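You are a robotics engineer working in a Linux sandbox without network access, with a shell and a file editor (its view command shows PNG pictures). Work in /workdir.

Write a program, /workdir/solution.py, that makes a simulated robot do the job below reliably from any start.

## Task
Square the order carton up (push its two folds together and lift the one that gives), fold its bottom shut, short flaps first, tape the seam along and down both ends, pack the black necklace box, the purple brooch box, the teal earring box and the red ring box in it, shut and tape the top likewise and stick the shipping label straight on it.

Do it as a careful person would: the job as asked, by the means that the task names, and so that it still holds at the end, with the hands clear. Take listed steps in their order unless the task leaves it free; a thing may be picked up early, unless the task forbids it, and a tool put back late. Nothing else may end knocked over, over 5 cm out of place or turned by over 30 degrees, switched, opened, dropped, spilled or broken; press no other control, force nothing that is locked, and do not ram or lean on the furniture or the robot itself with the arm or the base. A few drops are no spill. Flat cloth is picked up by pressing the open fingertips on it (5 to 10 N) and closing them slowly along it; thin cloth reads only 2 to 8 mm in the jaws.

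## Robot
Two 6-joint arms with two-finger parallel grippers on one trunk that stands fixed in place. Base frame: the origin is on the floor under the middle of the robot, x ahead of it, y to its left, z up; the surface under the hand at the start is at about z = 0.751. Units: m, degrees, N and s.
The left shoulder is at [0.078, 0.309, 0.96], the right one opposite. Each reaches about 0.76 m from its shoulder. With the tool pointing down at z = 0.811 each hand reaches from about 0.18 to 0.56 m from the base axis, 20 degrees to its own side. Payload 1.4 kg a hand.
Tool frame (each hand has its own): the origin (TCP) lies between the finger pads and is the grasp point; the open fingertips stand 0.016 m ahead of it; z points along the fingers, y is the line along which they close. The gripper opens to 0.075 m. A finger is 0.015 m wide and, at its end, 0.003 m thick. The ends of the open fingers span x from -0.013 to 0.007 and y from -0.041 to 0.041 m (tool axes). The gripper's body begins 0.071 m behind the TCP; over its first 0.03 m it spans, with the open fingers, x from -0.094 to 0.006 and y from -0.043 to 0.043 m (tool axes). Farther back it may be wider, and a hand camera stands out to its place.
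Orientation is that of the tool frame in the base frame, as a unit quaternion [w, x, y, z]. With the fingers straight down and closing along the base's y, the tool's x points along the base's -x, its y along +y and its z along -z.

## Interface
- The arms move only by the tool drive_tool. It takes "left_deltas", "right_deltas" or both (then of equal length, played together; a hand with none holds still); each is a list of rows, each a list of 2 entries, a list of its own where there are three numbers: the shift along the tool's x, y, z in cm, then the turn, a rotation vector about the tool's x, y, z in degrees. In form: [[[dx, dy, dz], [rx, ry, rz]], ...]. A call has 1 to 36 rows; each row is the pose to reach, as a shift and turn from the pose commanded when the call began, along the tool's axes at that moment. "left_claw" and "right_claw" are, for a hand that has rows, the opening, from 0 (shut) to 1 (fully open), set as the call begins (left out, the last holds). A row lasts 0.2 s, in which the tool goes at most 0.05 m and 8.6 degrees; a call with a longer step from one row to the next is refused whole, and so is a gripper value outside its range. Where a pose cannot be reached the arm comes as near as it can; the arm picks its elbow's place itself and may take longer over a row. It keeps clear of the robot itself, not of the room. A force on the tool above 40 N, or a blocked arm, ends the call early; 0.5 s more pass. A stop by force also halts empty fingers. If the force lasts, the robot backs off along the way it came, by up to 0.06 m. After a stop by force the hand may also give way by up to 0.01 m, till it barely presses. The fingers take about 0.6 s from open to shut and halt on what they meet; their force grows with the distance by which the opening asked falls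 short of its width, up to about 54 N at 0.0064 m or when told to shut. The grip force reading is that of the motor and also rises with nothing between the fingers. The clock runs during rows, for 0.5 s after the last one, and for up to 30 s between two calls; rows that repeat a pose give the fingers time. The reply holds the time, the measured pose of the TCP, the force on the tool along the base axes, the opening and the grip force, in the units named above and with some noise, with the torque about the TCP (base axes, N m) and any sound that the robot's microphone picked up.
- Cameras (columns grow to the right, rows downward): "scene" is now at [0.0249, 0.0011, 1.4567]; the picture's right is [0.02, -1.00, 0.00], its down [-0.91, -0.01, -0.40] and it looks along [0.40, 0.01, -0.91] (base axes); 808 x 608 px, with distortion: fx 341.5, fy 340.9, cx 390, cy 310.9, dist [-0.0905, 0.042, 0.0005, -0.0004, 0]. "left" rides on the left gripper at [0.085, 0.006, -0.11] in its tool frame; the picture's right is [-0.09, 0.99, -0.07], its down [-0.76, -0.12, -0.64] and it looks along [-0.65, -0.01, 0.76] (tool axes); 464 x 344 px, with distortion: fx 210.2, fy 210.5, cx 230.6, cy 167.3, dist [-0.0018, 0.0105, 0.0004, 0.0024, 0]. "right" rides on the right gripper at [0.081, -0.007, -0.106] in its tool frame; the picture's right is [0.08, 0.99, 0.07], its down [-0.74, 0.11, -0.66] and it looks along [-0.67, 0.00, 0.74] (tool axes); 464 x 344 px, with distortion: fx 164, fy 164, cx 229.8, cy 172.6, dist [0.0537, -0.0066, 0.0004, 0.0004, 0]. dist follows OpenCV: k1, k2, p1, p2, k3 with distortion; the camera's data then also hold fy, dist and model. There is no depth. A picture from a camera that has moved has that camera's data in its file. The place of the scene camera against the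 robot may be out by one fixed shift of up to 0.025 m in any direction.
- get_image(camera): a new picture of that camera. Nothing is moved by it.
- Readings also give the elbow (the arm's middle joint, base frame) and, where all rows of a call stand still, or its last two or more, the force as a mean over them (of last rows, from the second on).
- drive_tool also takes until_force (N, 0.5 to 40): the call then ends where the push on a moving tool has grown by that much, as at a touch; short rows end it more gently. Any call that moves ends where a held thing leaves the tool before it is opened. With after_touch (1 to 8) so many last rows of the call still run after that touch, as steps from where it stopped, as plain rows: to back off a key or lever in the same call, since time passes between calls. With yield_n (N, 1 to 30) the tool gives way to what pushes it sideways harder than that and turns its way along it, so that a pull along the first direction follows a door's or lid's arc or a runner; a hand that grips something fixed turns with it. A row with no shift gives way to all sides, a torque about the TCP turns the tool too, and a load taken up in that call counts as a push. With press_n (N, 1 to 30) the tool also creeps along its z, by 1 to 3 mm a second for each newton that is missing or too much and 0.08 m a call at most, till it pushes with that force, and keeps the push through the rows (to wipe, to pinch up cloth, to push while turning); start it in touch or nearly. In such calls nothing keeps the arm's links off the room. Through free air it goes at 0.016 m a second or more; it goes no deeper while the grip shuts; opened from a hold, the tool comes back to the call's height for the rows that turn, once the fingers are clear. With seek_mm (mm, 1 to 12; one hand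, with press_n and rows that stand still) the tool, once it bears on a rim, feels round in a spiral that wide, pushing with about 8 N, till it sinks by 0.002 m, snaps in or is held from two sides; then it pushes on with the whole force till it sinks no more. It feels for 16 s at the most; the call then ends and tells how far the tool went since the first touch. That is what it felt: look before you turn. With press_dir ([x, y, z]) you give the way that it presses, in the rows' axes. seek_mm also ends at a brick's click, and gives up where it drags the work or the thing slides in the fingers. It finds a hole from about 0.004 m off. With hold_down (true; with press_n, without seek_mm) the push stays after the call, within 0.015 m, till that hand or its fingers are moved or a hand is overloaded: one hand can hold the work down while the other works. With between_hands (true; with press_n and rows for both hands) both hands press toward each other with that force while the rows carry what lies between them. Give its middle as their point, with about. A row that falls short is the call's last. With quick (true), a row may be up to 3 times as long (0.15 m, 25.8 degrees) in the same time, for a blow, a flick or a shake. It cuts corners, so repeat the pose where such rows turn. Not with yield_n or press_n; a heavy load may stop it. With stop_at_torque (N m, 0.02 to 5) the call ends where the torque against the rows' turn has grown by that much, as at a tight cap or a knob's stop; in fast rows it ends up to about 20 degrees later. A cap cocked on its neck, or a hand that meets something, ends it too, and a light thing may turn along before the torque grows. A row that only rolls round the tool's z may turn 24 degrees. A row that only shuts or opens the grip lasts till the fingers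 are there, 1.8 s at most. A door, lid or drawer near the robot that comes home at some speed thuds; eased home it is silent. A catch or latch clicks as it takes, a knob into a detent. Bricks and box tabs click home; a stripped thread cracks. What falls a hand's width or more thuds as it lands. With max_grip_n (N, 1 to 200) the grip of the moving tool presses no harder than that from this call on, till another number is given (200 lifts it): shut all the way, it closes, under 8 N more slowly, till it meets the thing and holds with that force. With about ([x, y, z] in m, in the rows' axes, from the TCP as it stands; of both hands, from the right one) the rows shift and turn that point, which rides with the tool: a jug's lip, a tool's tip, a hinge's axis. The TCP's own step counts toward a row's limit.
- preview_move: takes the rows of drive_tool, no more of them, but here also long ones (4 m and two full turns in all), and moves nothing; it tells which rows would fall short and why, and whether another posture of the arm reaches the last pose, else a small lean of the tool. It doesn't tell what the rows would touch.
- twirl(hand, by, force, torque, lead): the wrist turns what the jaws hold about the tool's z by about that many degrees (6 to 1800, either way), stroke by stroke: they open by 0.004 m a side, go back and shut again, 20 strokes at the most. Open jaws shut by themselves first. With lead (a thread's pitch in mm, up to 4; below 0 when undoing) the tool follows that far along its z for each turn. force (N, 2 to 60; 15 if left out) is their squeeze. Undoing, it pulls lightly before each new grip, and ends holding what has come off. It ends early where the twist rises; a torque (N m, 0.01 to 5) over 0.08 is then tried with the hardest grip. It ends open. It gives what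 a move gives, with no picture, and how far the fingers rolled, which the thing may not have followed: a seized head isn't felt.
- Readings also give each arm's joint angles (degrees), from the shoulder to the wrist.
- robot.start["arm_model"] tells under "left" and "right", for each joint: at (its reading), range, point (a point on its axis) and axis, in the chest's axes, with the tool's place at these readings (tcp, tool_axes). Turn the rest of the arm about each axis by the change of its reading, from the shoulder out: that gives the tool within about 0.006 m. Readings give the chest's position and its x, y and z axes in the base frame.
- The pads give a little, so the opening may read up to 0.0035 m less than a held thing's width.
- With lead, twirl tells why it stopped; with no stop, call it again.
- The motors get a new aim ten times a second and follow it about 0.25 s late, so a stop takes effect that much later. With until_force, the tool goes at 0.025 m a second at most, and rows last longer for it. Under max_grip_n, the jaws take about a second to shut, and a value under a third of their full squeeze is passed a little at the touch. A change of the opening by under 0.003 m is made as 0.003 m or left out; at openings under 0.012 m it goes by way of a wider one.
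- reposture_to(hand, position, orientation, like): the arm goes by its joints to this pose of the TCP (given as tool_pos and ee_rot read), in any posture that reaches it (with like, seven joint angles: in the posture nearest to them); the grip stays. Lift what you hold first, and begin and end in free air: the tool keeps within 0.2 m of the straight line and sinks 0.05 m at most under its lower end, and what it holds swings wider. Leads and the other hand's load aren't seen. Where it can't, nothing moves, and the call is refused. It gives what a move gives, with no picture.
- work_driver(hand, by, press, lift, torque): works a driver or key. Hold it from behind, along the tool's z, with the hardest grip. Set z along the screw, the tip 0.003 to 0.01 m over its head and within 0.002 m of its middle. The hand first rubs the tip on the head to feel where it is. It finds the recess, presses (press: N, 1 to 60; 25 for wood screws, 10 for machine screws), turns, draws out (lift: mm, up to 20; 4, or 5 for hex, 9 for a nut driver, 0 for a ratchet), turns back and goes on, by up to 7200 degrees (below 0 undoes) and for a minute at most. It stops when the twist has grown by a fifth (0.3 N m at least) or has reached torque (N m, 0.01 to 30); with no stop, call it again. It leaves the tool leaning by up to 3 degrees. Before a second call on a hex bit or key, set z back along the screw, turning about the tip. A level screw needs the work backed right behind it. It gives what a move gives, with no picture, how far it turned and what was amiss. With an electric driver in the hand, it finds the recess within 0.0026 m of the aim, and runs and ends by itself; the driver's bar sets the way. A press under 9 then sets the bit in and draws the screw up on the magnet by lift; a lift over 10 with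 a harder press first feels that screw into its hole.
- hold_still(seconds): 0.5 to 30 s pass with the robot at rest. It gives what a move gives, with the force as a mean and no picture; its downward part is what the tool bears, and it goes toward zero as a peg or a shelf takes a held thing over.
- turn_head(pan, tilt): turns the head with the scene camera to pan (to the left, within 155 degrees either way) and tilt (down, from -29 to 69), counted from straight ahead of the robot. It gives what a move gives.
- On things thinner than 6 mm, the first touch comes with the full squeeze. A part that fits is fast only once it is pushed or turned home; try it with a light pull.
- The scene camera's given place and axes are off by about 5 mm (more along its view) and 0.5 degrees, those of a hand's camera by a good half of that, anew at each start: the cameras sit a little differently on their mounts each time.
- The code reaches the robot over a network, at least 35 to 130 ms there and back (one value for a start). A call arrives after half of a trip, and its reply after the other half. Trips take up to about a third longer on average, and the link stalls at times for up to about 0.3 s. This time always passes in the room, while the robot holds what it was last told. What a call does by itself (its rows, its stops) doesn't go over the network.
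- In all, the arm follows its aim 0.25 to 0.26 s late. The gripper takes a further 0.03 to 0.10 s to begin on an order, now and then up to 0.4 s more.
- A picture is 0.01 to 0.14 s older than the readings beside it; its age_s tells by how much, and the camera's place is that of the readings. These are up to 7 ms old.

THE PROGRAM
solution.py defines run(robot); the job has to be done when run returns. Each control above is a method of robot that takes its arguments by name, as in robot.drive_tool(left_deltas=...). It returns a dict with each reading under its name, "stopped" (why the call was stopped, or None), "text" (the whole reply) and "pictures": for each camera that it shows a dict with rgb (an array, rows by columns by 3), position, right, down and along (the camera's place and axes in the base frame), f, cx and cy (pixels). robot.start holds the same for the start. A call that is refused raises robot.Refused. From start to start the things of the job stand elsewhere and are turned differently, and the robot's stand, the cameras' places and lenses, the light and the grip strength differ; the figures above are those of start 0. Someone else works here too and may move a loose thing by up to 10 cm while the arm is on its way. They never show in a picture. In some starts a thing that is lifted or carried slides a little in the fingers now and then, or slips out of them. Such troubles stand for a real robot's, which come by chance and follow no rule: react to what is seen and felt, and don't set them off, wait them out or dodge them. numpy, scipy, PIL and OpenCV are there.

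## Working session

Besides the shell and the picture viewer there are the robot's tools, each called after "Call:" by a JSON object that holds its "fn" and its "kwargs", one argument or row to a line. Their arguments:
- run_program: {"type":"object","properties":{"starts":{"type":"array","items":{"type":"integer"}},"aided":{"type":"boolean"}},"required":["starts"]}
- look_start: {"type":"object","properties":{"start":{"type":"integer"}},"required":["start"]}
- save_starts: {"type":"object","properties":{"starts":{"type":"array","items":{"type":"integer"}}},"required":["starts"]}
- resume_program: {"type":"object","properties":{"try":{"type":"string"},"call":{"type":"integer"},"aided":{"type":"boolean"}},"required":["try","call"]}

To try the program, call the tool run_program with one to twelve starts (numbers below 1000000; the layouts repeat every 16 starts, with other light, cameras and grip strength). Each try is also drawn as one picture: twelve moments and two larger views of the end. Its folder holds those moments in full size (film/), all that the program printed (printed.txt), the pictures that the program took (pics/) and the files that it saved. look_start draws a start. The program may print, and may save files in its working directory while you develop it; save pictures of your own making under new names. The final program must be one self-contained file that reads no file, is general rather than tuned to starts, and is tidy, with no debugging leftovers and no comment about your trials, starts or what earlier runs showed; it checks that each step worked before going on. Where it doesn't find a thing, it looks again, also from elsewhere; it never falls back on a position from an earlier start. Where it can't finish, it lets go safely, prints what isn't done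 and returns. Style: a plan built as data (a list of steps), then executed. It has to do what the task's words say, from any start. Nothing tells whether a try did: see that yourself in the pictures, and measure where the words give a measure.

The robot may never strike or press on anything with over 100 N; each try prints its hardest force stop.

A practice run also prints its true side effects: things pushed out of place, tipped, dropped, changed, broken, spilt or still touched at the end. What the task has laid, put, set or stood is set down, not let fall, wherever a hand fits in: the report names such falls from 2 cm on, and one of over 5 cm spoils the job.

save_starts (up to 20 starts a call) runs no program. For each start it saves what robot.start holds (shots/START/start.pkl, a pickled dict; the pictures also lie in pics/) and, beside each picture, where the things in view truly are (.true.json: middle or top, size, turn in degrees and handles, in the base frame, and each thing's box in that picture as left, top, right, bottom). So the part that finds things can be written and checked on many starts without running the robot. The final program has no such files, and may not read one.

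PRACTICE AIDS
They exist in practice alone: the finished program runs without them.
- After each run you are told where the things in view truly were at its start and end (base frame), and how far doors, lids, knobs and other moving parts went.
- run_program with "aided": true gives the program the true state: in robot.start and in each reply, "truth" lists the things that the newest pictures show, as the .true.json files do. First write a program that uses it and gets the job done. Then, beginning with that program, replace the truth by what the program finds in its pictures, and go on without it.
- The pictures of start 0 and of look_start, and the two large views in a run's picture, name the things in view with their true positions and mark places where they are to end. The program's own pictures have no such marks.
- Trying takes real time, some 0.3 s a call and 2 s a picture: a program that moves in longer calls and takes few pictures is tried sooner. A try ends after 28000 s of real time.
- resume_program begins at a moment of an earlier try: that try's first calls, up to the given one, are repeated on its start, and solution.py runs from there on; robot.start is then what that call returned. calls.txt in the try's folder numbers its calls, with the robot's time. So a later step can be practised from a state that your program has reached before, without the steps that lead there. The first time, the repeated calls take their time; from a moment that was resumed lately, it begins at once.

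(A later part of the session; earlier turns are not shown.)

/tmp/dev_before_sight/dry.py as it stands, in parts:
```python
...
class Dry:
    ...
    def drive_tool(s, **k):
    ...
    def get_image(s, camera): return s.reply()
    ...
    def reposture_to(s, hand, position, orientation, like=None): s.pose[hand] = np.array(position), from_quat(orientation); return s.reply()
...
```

View /tmp/v.png

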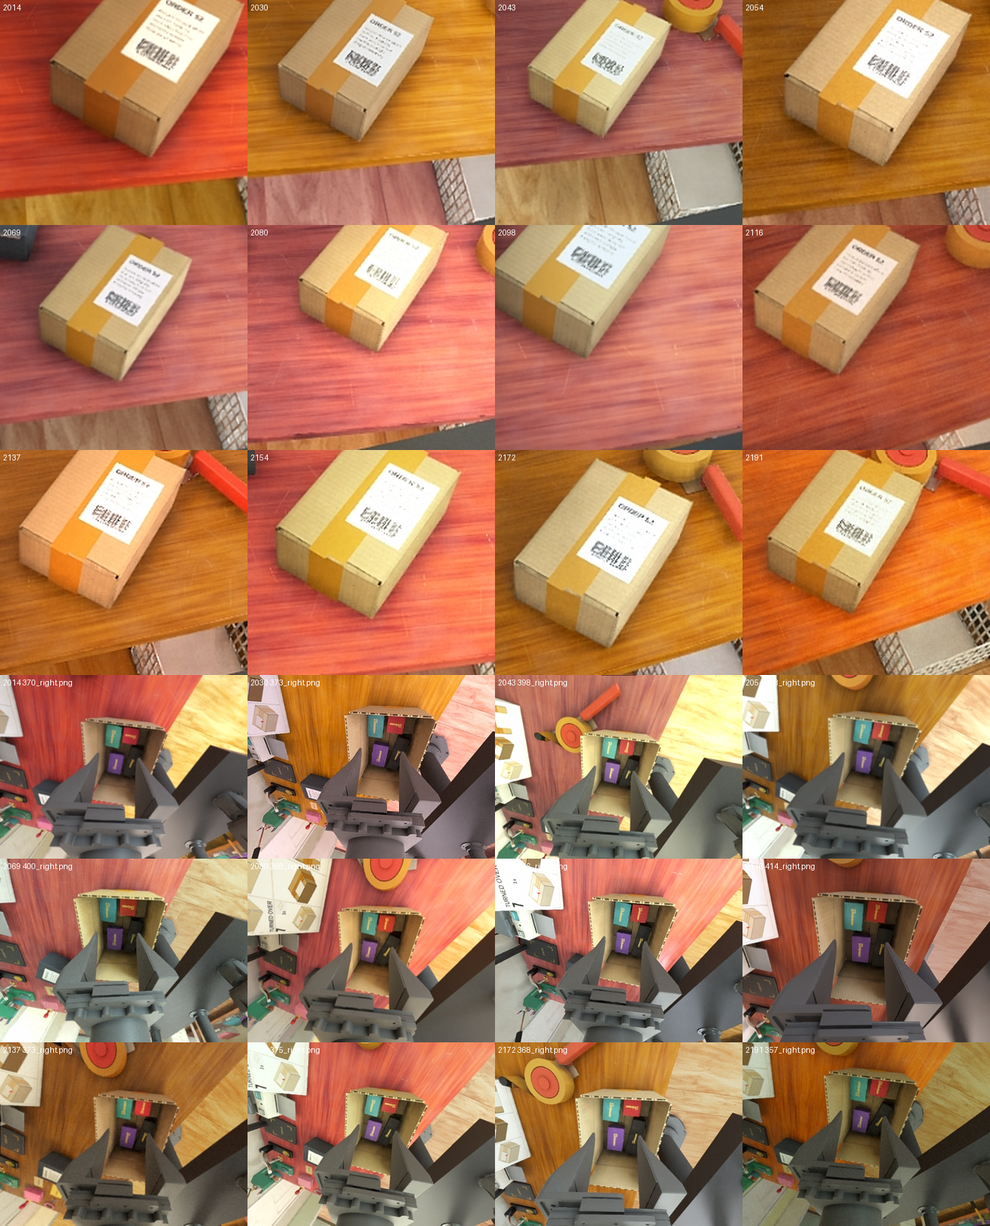

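```bash
cd /workdir && cmp solution.py dev/final_120.txt && echo same && wc -l solution.py && ls | head -50 && ls -d */ | head -30
```

```text
same
2721 solution.py
__pycache__
dev
dryall.sh
final.sh
gl
lg
lq
mk.sh
pics
runs
sh.py
shots
solution.py
start0
sub.py
tc.sh
v
__pycache__/
dev/
pics/
runs/
shots/
start0/
v/
```

```bash
cd /workdir && find . -maxdepth 3 -type d -name '12[0-9]_*' | head -30; f=$(find . -maxdepth 3 -type d -name '120_start2069' | head -1); echo $f; tail -15 $f/calls.txt | cut -c1-300; tail -30 $f/printed.txt | cut -c1-300
```

```text
./runs/120_start2116
./runs/120_start2172
./runs/120_start2137
./runs/120_start2098
./runs/120_start2080
./runs/120_start2030
./runs/120_start2014
./runs/120_start2069
./runs/120_start2154
./runs/120_start2191
./runs/120_start2054
./runs/121_start2069
./runs/120_start2043
./runs/120_start2069
504 856.3 s drive_tool
505 858.9 s drive_tool
506 859.9 s drive_tool
507 864.1 s drive_tool
508 865.3 s drive_tool
509 866.2 s drive_tool
510 874.1 s drive_tool
511 881.9 s drive_tool
512 885.0 s drive_tool
513 886.0 s drive_tool
514 888.4 s drive_tool
515 888.5 s get_image
516 889.3 s get_image
517 889.5 s get_image
518 890.3 s get_image
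The order is packed, taped and labelled.
```

```bash
cd /workdir && ls runs/120_start2069 runs/120_start2069/pics | tail -20; ls runs/121_start2069; cat runs/121_start2069/printed.txt | tail; grep -n -i "carton" runs/120_start2069/*.txt | head
```

```text
519_scene.json
519_scene.png
520_scene.json
520_scene.png
521_scene.json
521_scene.png
523_scene.json
523_scene.png
531_scene.json
531_scene.png
533_scene.json
533_scene.png
549_scene.json
549_scene.png
550_scene.json
550_scene.png
551_scene.json
551_scene.png
552_scene.json
552_scene.png
calls.txt
film
film.png
pics
printed.txt
solution.py
  File "solution.py", line 5, in run
    robot.reposture_to(hand="right", position=[0.57, -0.37, z], orientation=[0, math.cos(a), math.sin(a), 0])
    ~~~~~~~~~~~~~~~~~~^^^^^^^^^^^^^^^^^^^^^^^^^^^^^^^^^^^^^^^^^^^^^^^^^^^^^^^^^^^^^^^^^^^^^^^^^^^^^^^^^^^^^^^
           ~~~~~~~~~~~~^^
Refused: it found no way there; nothing moved
```

View /workdir/runs/120_start2069/pics/552_scene.png

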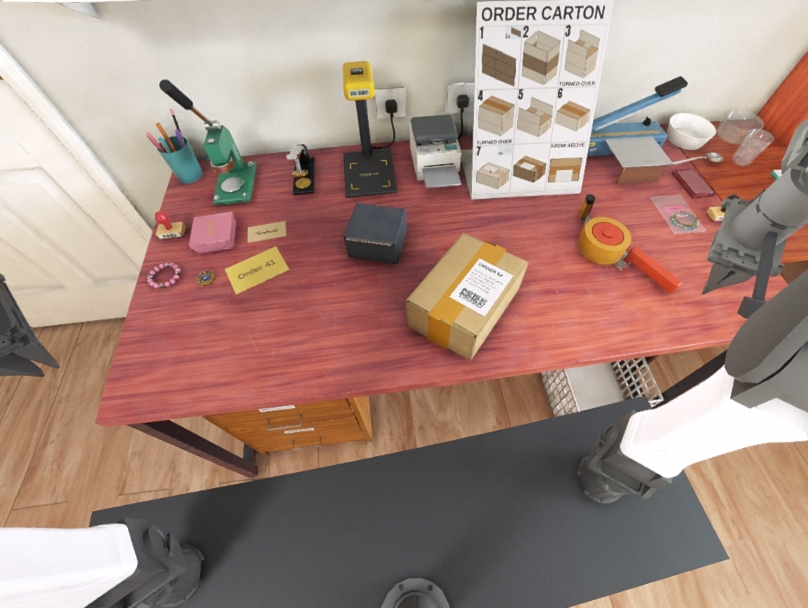

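```bash
cd /workdir && cat runs/120_start2069/pics/552_scene.json; cat runs/121_start2069/solution.py
```

```text
{"position": [0.0362, -0.0174, 1.4676], "right": [-0.2076, -0.9782, 0.0], "down": [-0.83, 0.1761, -0.5293], "along": [0.5177, -0.1099, -0.8485], "f": 385.3, "cx": 420.1, "cy": 315.5, "fy": 384.7, "dist": [-0.0885, 0.0329, -0.0014, -0.0005, 0], "model": "radial", "age_s": 0.017}import math
def run(robot):
    a = math.radians(-75) / 2
    for z in (1.0, 0.92):
        robot.reposture_to(hand="right", position=[0.57, -0.37, z], orientation=[0, math.cos(a), math.sin(a), 0])
    robot.drive_tool(right_deltas=[[[0, 0, 0], [0, 0, 0]]], right_claw=1)
    robot.get_image(camera="right")
```

```bash
cd /workdir && cat > solution.py <<'EOF'
import math
def run(robot):
    for x, y, z, yaw in ((0.49, -0.46, 0.98, -120), (0.50, -0.45, 0.89, -115), (0.53, -0.42, 0.88, -95)):
        a = math.radians(yaw) / 2
        try:
            robot.reposture_to(hand="right", position=[x, y, z], orientation=[0, math.cos(a), math.sin(a), 0])
        except robot.Refused as e:
            print("refused", x, y, z, yaw, e)
            continue
        robot.drive_tool(right_deltas=[[[0, 0, 0], [0, 0, 0]]] * 4, right_claw=1)
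        robot.get_image(camera="right")
        print("looked", x, y, z, yaw)
EOF
```

```text
(no output)
```

Call:
{"fn": "resume_program", "kwargs": {
  "try": "120_start2069",
  "call": 518
}}

```text
start 2069: the program ran to its end; ended at 896 s after 7 calls; force stops 0; side effects: none; picture: runs/122_start2069/film.png
truly, at the start (base frame, m): order carton middle [0.475, -0.264, 0.758], turned -75.0 degrees; black necklace box middle [0.454, 0.093, 0.771], turned 178.0 degrees; order carton inside top [0.435, -0.275, 0.832], turned -75.0 degrees; purple brooch box middle [0.391, -0.053, 0.773], turned -123.0 degrees; teal earring box middle [0.516, -0.046, 0.772], turned -81.0 degrees; red ring box middle [0.558, 0.049, 0.777], turned -83.0 degrees; shipping label middle [0.644, -0.043, 0.832], turned -112.0 degrees; order carton front bottom flap middle [0.394, -0.286, 0.758], turned to 0.0 degrees (shut 90.0, open 0.0); order carton left bottom flap middle [0.389, -0.253, 0.764], turned to 0.0 degrees (shut 90.0, open 0.0); order carton back bottom flap middle [0.432, -0.426, 0.767], turned to 0.0 degrees (shut 90.0, open 0.0); order carton left wall middle [0.467, -0.232, 0.764], turned to 2.0 degrees (shut 90.0, open 0.0); order carton back wall middle [0.513, -0.404, 0.767], turned to 178.0 degrees (shut 90.0, open 0.0); order carton left top flap middle [0.545, -0.211, 0.764], turned to 0.0 degrees (shut 90.0, open 0.0); order carton front top flap middle [0.557, -0.242, 0.758], turned to 0.0 degrees (shut 90.0, open 0.0); order carton back top flap middle [0.594, -0.382, 0.767], turned to 0.0 degrees (shut 90.0, open 0.0); red tape gun middle [0.514, -0.595, 0.786], turned 9.0 degrees
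truly, at the end (base frame, m): order carton middle [0.403, -0.264, 0.805], turned 134.0 degrees; shipping label middle [0.436, -0.23, 0.854], turned -136.0 degrees; order carton left wall middle [0.528, -0.287, 0.805], turned to 87.4 degrees (shut 90.0, open 0.0); order carton left top flap middle [0.501, -0.262, 0.85], turned to 90.0 degrees (shut 90.0, open 0.0); red tape gun middle [0.521, -0.602, 0.786], turned 24.0 degrees; order carton front top flap middle [0.429, -0.238, 0.853], turned to 90.3 degrees (shut 90.0, open 0.0); order carton back top flap middle [0.479, -0.182, 0.853], turned to 90.3 degrees (shut 90.0, open 0.0); order carton back wall middle [0.505, -0.157, 0.805], turned to 92.6 degrees (shut 90.0, open 0.0); order carton right top flap middle [0.407, -0.159, 0.85], turned to 90.0 degrees (shut 90.0, open 0.0); order carton right wall middle [0.38, -0.133, 0.805], turned to 87.4 degrees (shut 90.0, open 0.0); leaflet middle [0.866, -0.479, 0.951], turned -96.0 degrees; label printer print button middle [0.888, -0.285, 0.844], slid to -0.0 (shut 0.0, open 0.002); label feeder middle [0.668, -0.053, 0.794], turned -112.0 degrees; label printer power button middle [0.893, -0.217, 0.844], slid to -0.0 (shut 0.0, open 0.002); flower brooch middle [0.652, 0.35, 0.761], turned 176.0 degrees; label printer middle [0.909, -0.253, 0.799], turned -94.0 degrees
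truly, parts that move: order carton front bottom flap turns from 90 (shut) to 0 (open) degrees: 0 at the start, 0 to 0 on the way, 0 at the end; order carton left bottom flap turns from 90 (shut) to 0 (open) degrees: 0 at the start, 0 to 0 on the way, 0 at the end; order carton back bottom flap turns from 90 (shut) to 0 (open) degrees: 0 at the start, 0 to 0 on the way, 0 at the end; order carton left wall turns from 90 (shut) to 0 (open) degrees: 2 at the start, 2 to 87.4 on the way, 87.4 at the end; order carton back wall turns from 90 (shut) to 0 (open) degrees: 178 at the start, 92.6 to 178 on the way, 92.6 at the end; order carton left top flap turns from 90 (shut) to 0 (open) degrees: 0 at the start, 0 to 90 on the way, 90 at the end; order carton front top flap turns from 90 (shut) to 0 (open) degrees: 0 at the start, 0 to 90.3 on the way, 90.3 at the end; order carton back top flap turns from 90 (shut) to 0 (open) degrees: 0 at the start, 0 to 90.3 on the way, 90.3 at the end
refused 0.49 -0.46 0.98 -120 it found no way there; nothing moved
looked 0.5 -0.45 0.89 -115
looked 0.53 -0.42 0.88 -95
```

```bash
cd /workdir && cp solution.py dev/probe_far.txt && cp dev/final_120.txt solution.py && cmp solution.py dev/final_solution.txt && echo restored; ls runs | tail -3; ls runs/122*/pics | tail
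```

```text
restored
120_start2191
121_start2069
122_start2069
573_scene.json
573_scene.png
577_right.json
577_right.png
580_right.json
580_right.png
```

```bash
cd /workdir && python3 -c "
from PIL import Image
a=[Image.open(f'runs/122_start2069/pics/{n}_right.png').convert('RGB') for n in (577,580)]
a=[i.resize((i.width*2,i.height*2),Image.LANCZOS) for i in a]
m=Image.new('RGB',(sum(i.width for i in a),a[0].height))
x=0
for i in a: m.paste(i,(x,0)); x+=i.width
m.save('v/far_end.png')
"
```

```text
(no output)
```

View /workdir/v/far_end.png

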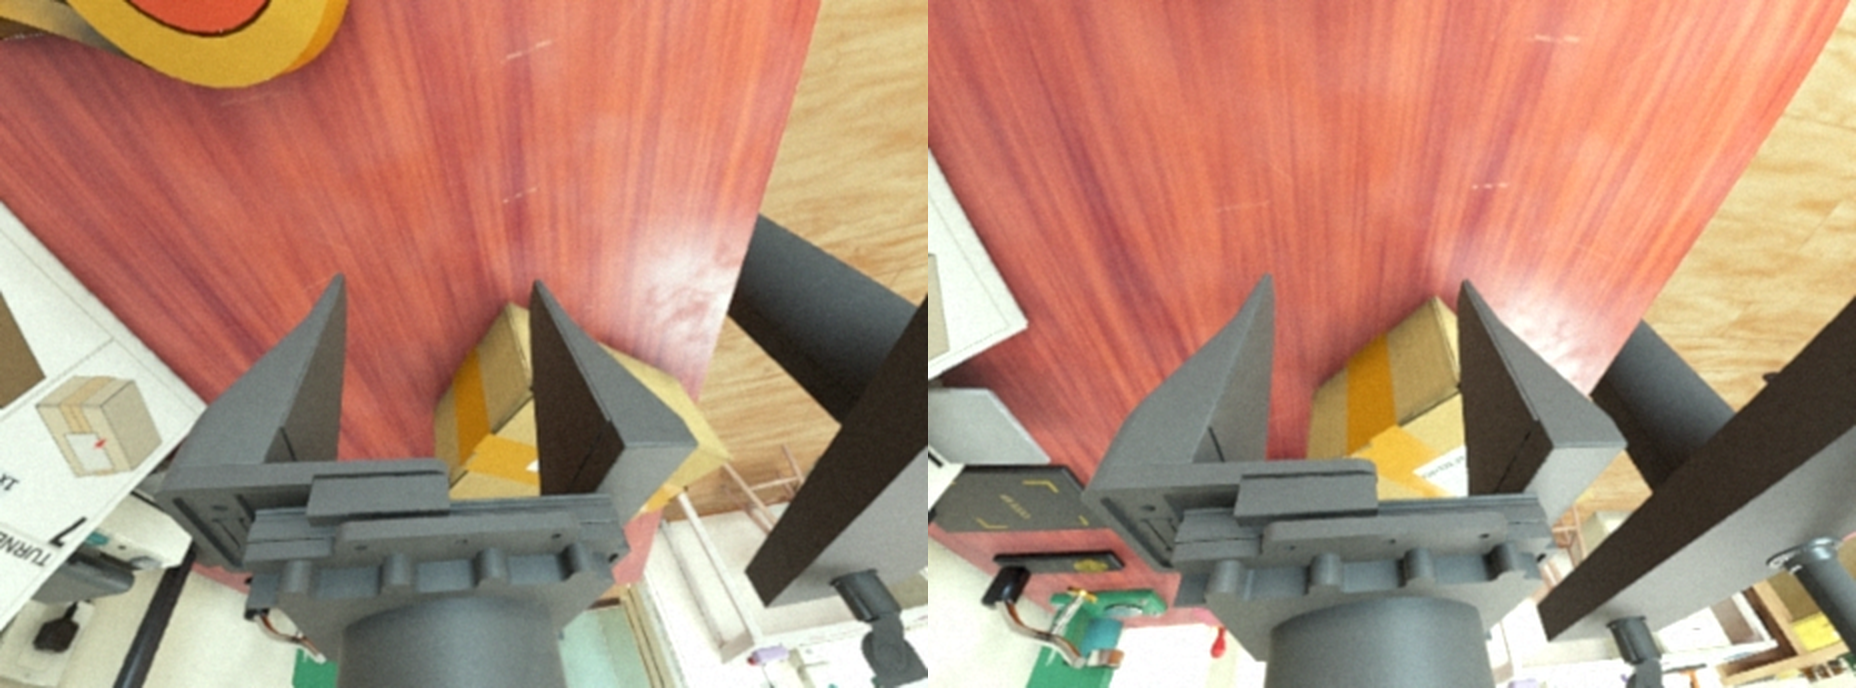

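```bash
cd /workdir && cmp solution.py dev/final_120.txt && echo final && python3 -c "
from PIL import Image
i=Image.open('runs/122_start2069/pics/580_right.png').convert('RGB').crop((170,135,300,260)).rotate(180)
i.resize((i.width*6,i.height*6),Image.LANCZOS).save('v/far_end_zoom.png')
"
```

```text
final
```

View /workdir/v/far_end_zoom.png

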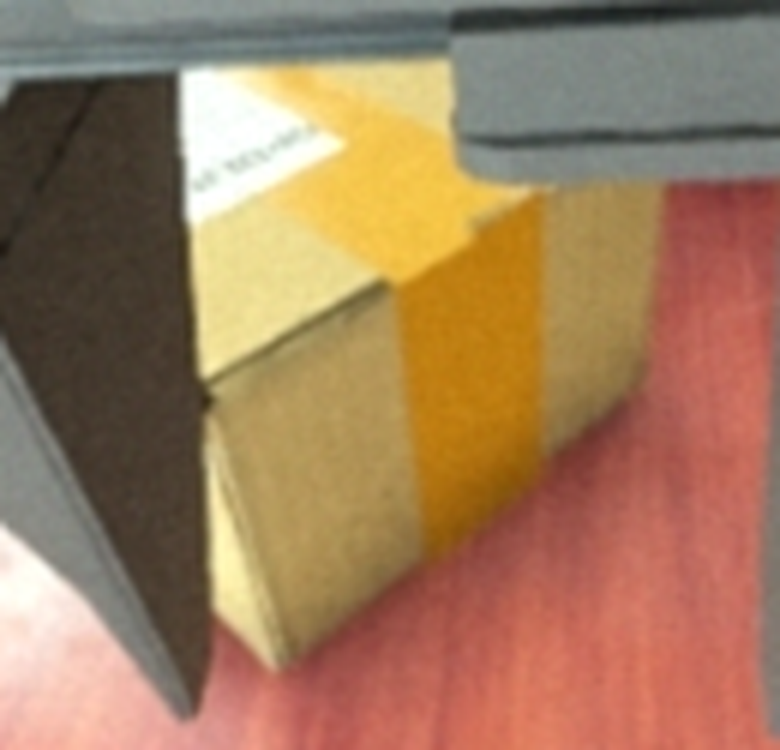

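Call:
{"fn": "run_program", "kwargs": {
  "starts": [3201,3219,3239,3256,3277]
}}

```text
start 3201: the simulator could not run this start; take another

start 3219: the simulator could not run this start; take another

start 3239: the simulator could not run this start; take another

start 3256: the simulator could not run this start; take another

start 3277: the simulator could not run this start; take another
```

```bash
cd /workdir && df -h /workdir /tmp | cat; du -sh runs shots 2>/dev/null; free -g; ls -la runs | tail -8; cmp solution.py dev/final_120.txt && echo final
```

```text
Filesystem      Size  Used Avail Use% Mounted on
/dev/vda        252G   19G   63G  23% /
/dev/vda        252G   19G   63G  23% /
17G	runs
684M	shots
               total        used        free      shared  buff/cache   available
Mem:               3           0           3           0           0           3
Swap:              0           0           0
drwxr-xr-x   4 agent agent  4096 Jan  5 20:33 120_start2191
drwxr-xr-x   4 agent agent  4096 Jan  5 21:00 121_start2069
drwxr-xr-x   4 agent agent  4096 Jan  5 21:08 122_start2069
drwxr-xr-x   4 agent agent  4096 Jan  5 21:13 123_start3201
drwxr-xr-x   4 agent agent  4096 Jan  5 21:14 123_start3219
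drwxr-xr-x   4 agent agent  4096 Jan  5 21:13 123_start3239
drwxr-xr-x   4 agent agent  4096 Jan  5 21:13 123_start3256
drwxr-xr-x   4 agent agent  4096 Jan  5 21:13 123_start3277
final
```

```bash
cd /workdir && for d in runs/123_*; do echo "== $d"; ls $d; ls $d/pics | wc -l; ls $d/film | wc -l; tail -3 $d/calls.txt 2>/dev/null; tail -5 $d/printed.txt 2>/dev/null; ls -l --time-style=full-iso $d/pics | tail -1; done
```

```text
== runs/123_start3201
pics
printed.txt
solution.py
166
0
-rw-r--r-- 1 agent agent 741643 1970-01-01 00:00:00.000000000 +0000 343_scene.png
== runs/123_start3219
pics
printed.txt
solution.py
156
0
-rw-r--r-- 1 agent agent 809351 1970-01-01 00:00:00.000000000 +0000 338_scene.png
== runs/123_start3239
pics
printed.txt
solution.py
164
0
-rw-r--r-- 1 agent agent 721904 1970-01-01 00:00:00.000000000 +0000 357_scene.png
== runs/123_start3256
pics
printed.txt
solution.py
166
0
-rw-r--r-- 1 agent agent 273702 1970-01-01 00:00:00.000000000 +0000 343_right.png
== runs/123_start3277
pics
printed.txt
solution.py
170
0
-rw-r--r-- 1 agent agent 851919 1970-01-01 00:00:00.000000000 +0000 365_scene.pngls: cannot access 'runs/123_start3201/film': No such file or directory
ls: cannot access 'runs/123_start3219/film': No such file or directory
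ls: cannot access 'runs/123_start3239/film': No such file or directory
ls: cannot access 'runs/123_start3256/film': No such file or directory
ls: cannot access 'runs/123_start3277/film': No such file or directory
```

```bash
cd /workdir && cmp solution.py dev/final_120.txt && echo final && python3 -c "
from PIL import Image, ImageDraw
import glob
ds=sorted(glob.glob('runs/123_*'))
m=Image.new('RGB',(3*606,2*456))
for k,d in enumerate(ds):
    f=sorted(glob.glob(d+'/pics/*_scene.png'))[-1]
    i=Image.open(f).convert('RGB').resize((606,456))
    ImageDraw.Draw(i).text((5,5),f,fill=(255,0,255))
    m.paste(i,((k%3)*606,(k//3)*456))
m.save('v/run123_last.png')
"
```

```text
final
```

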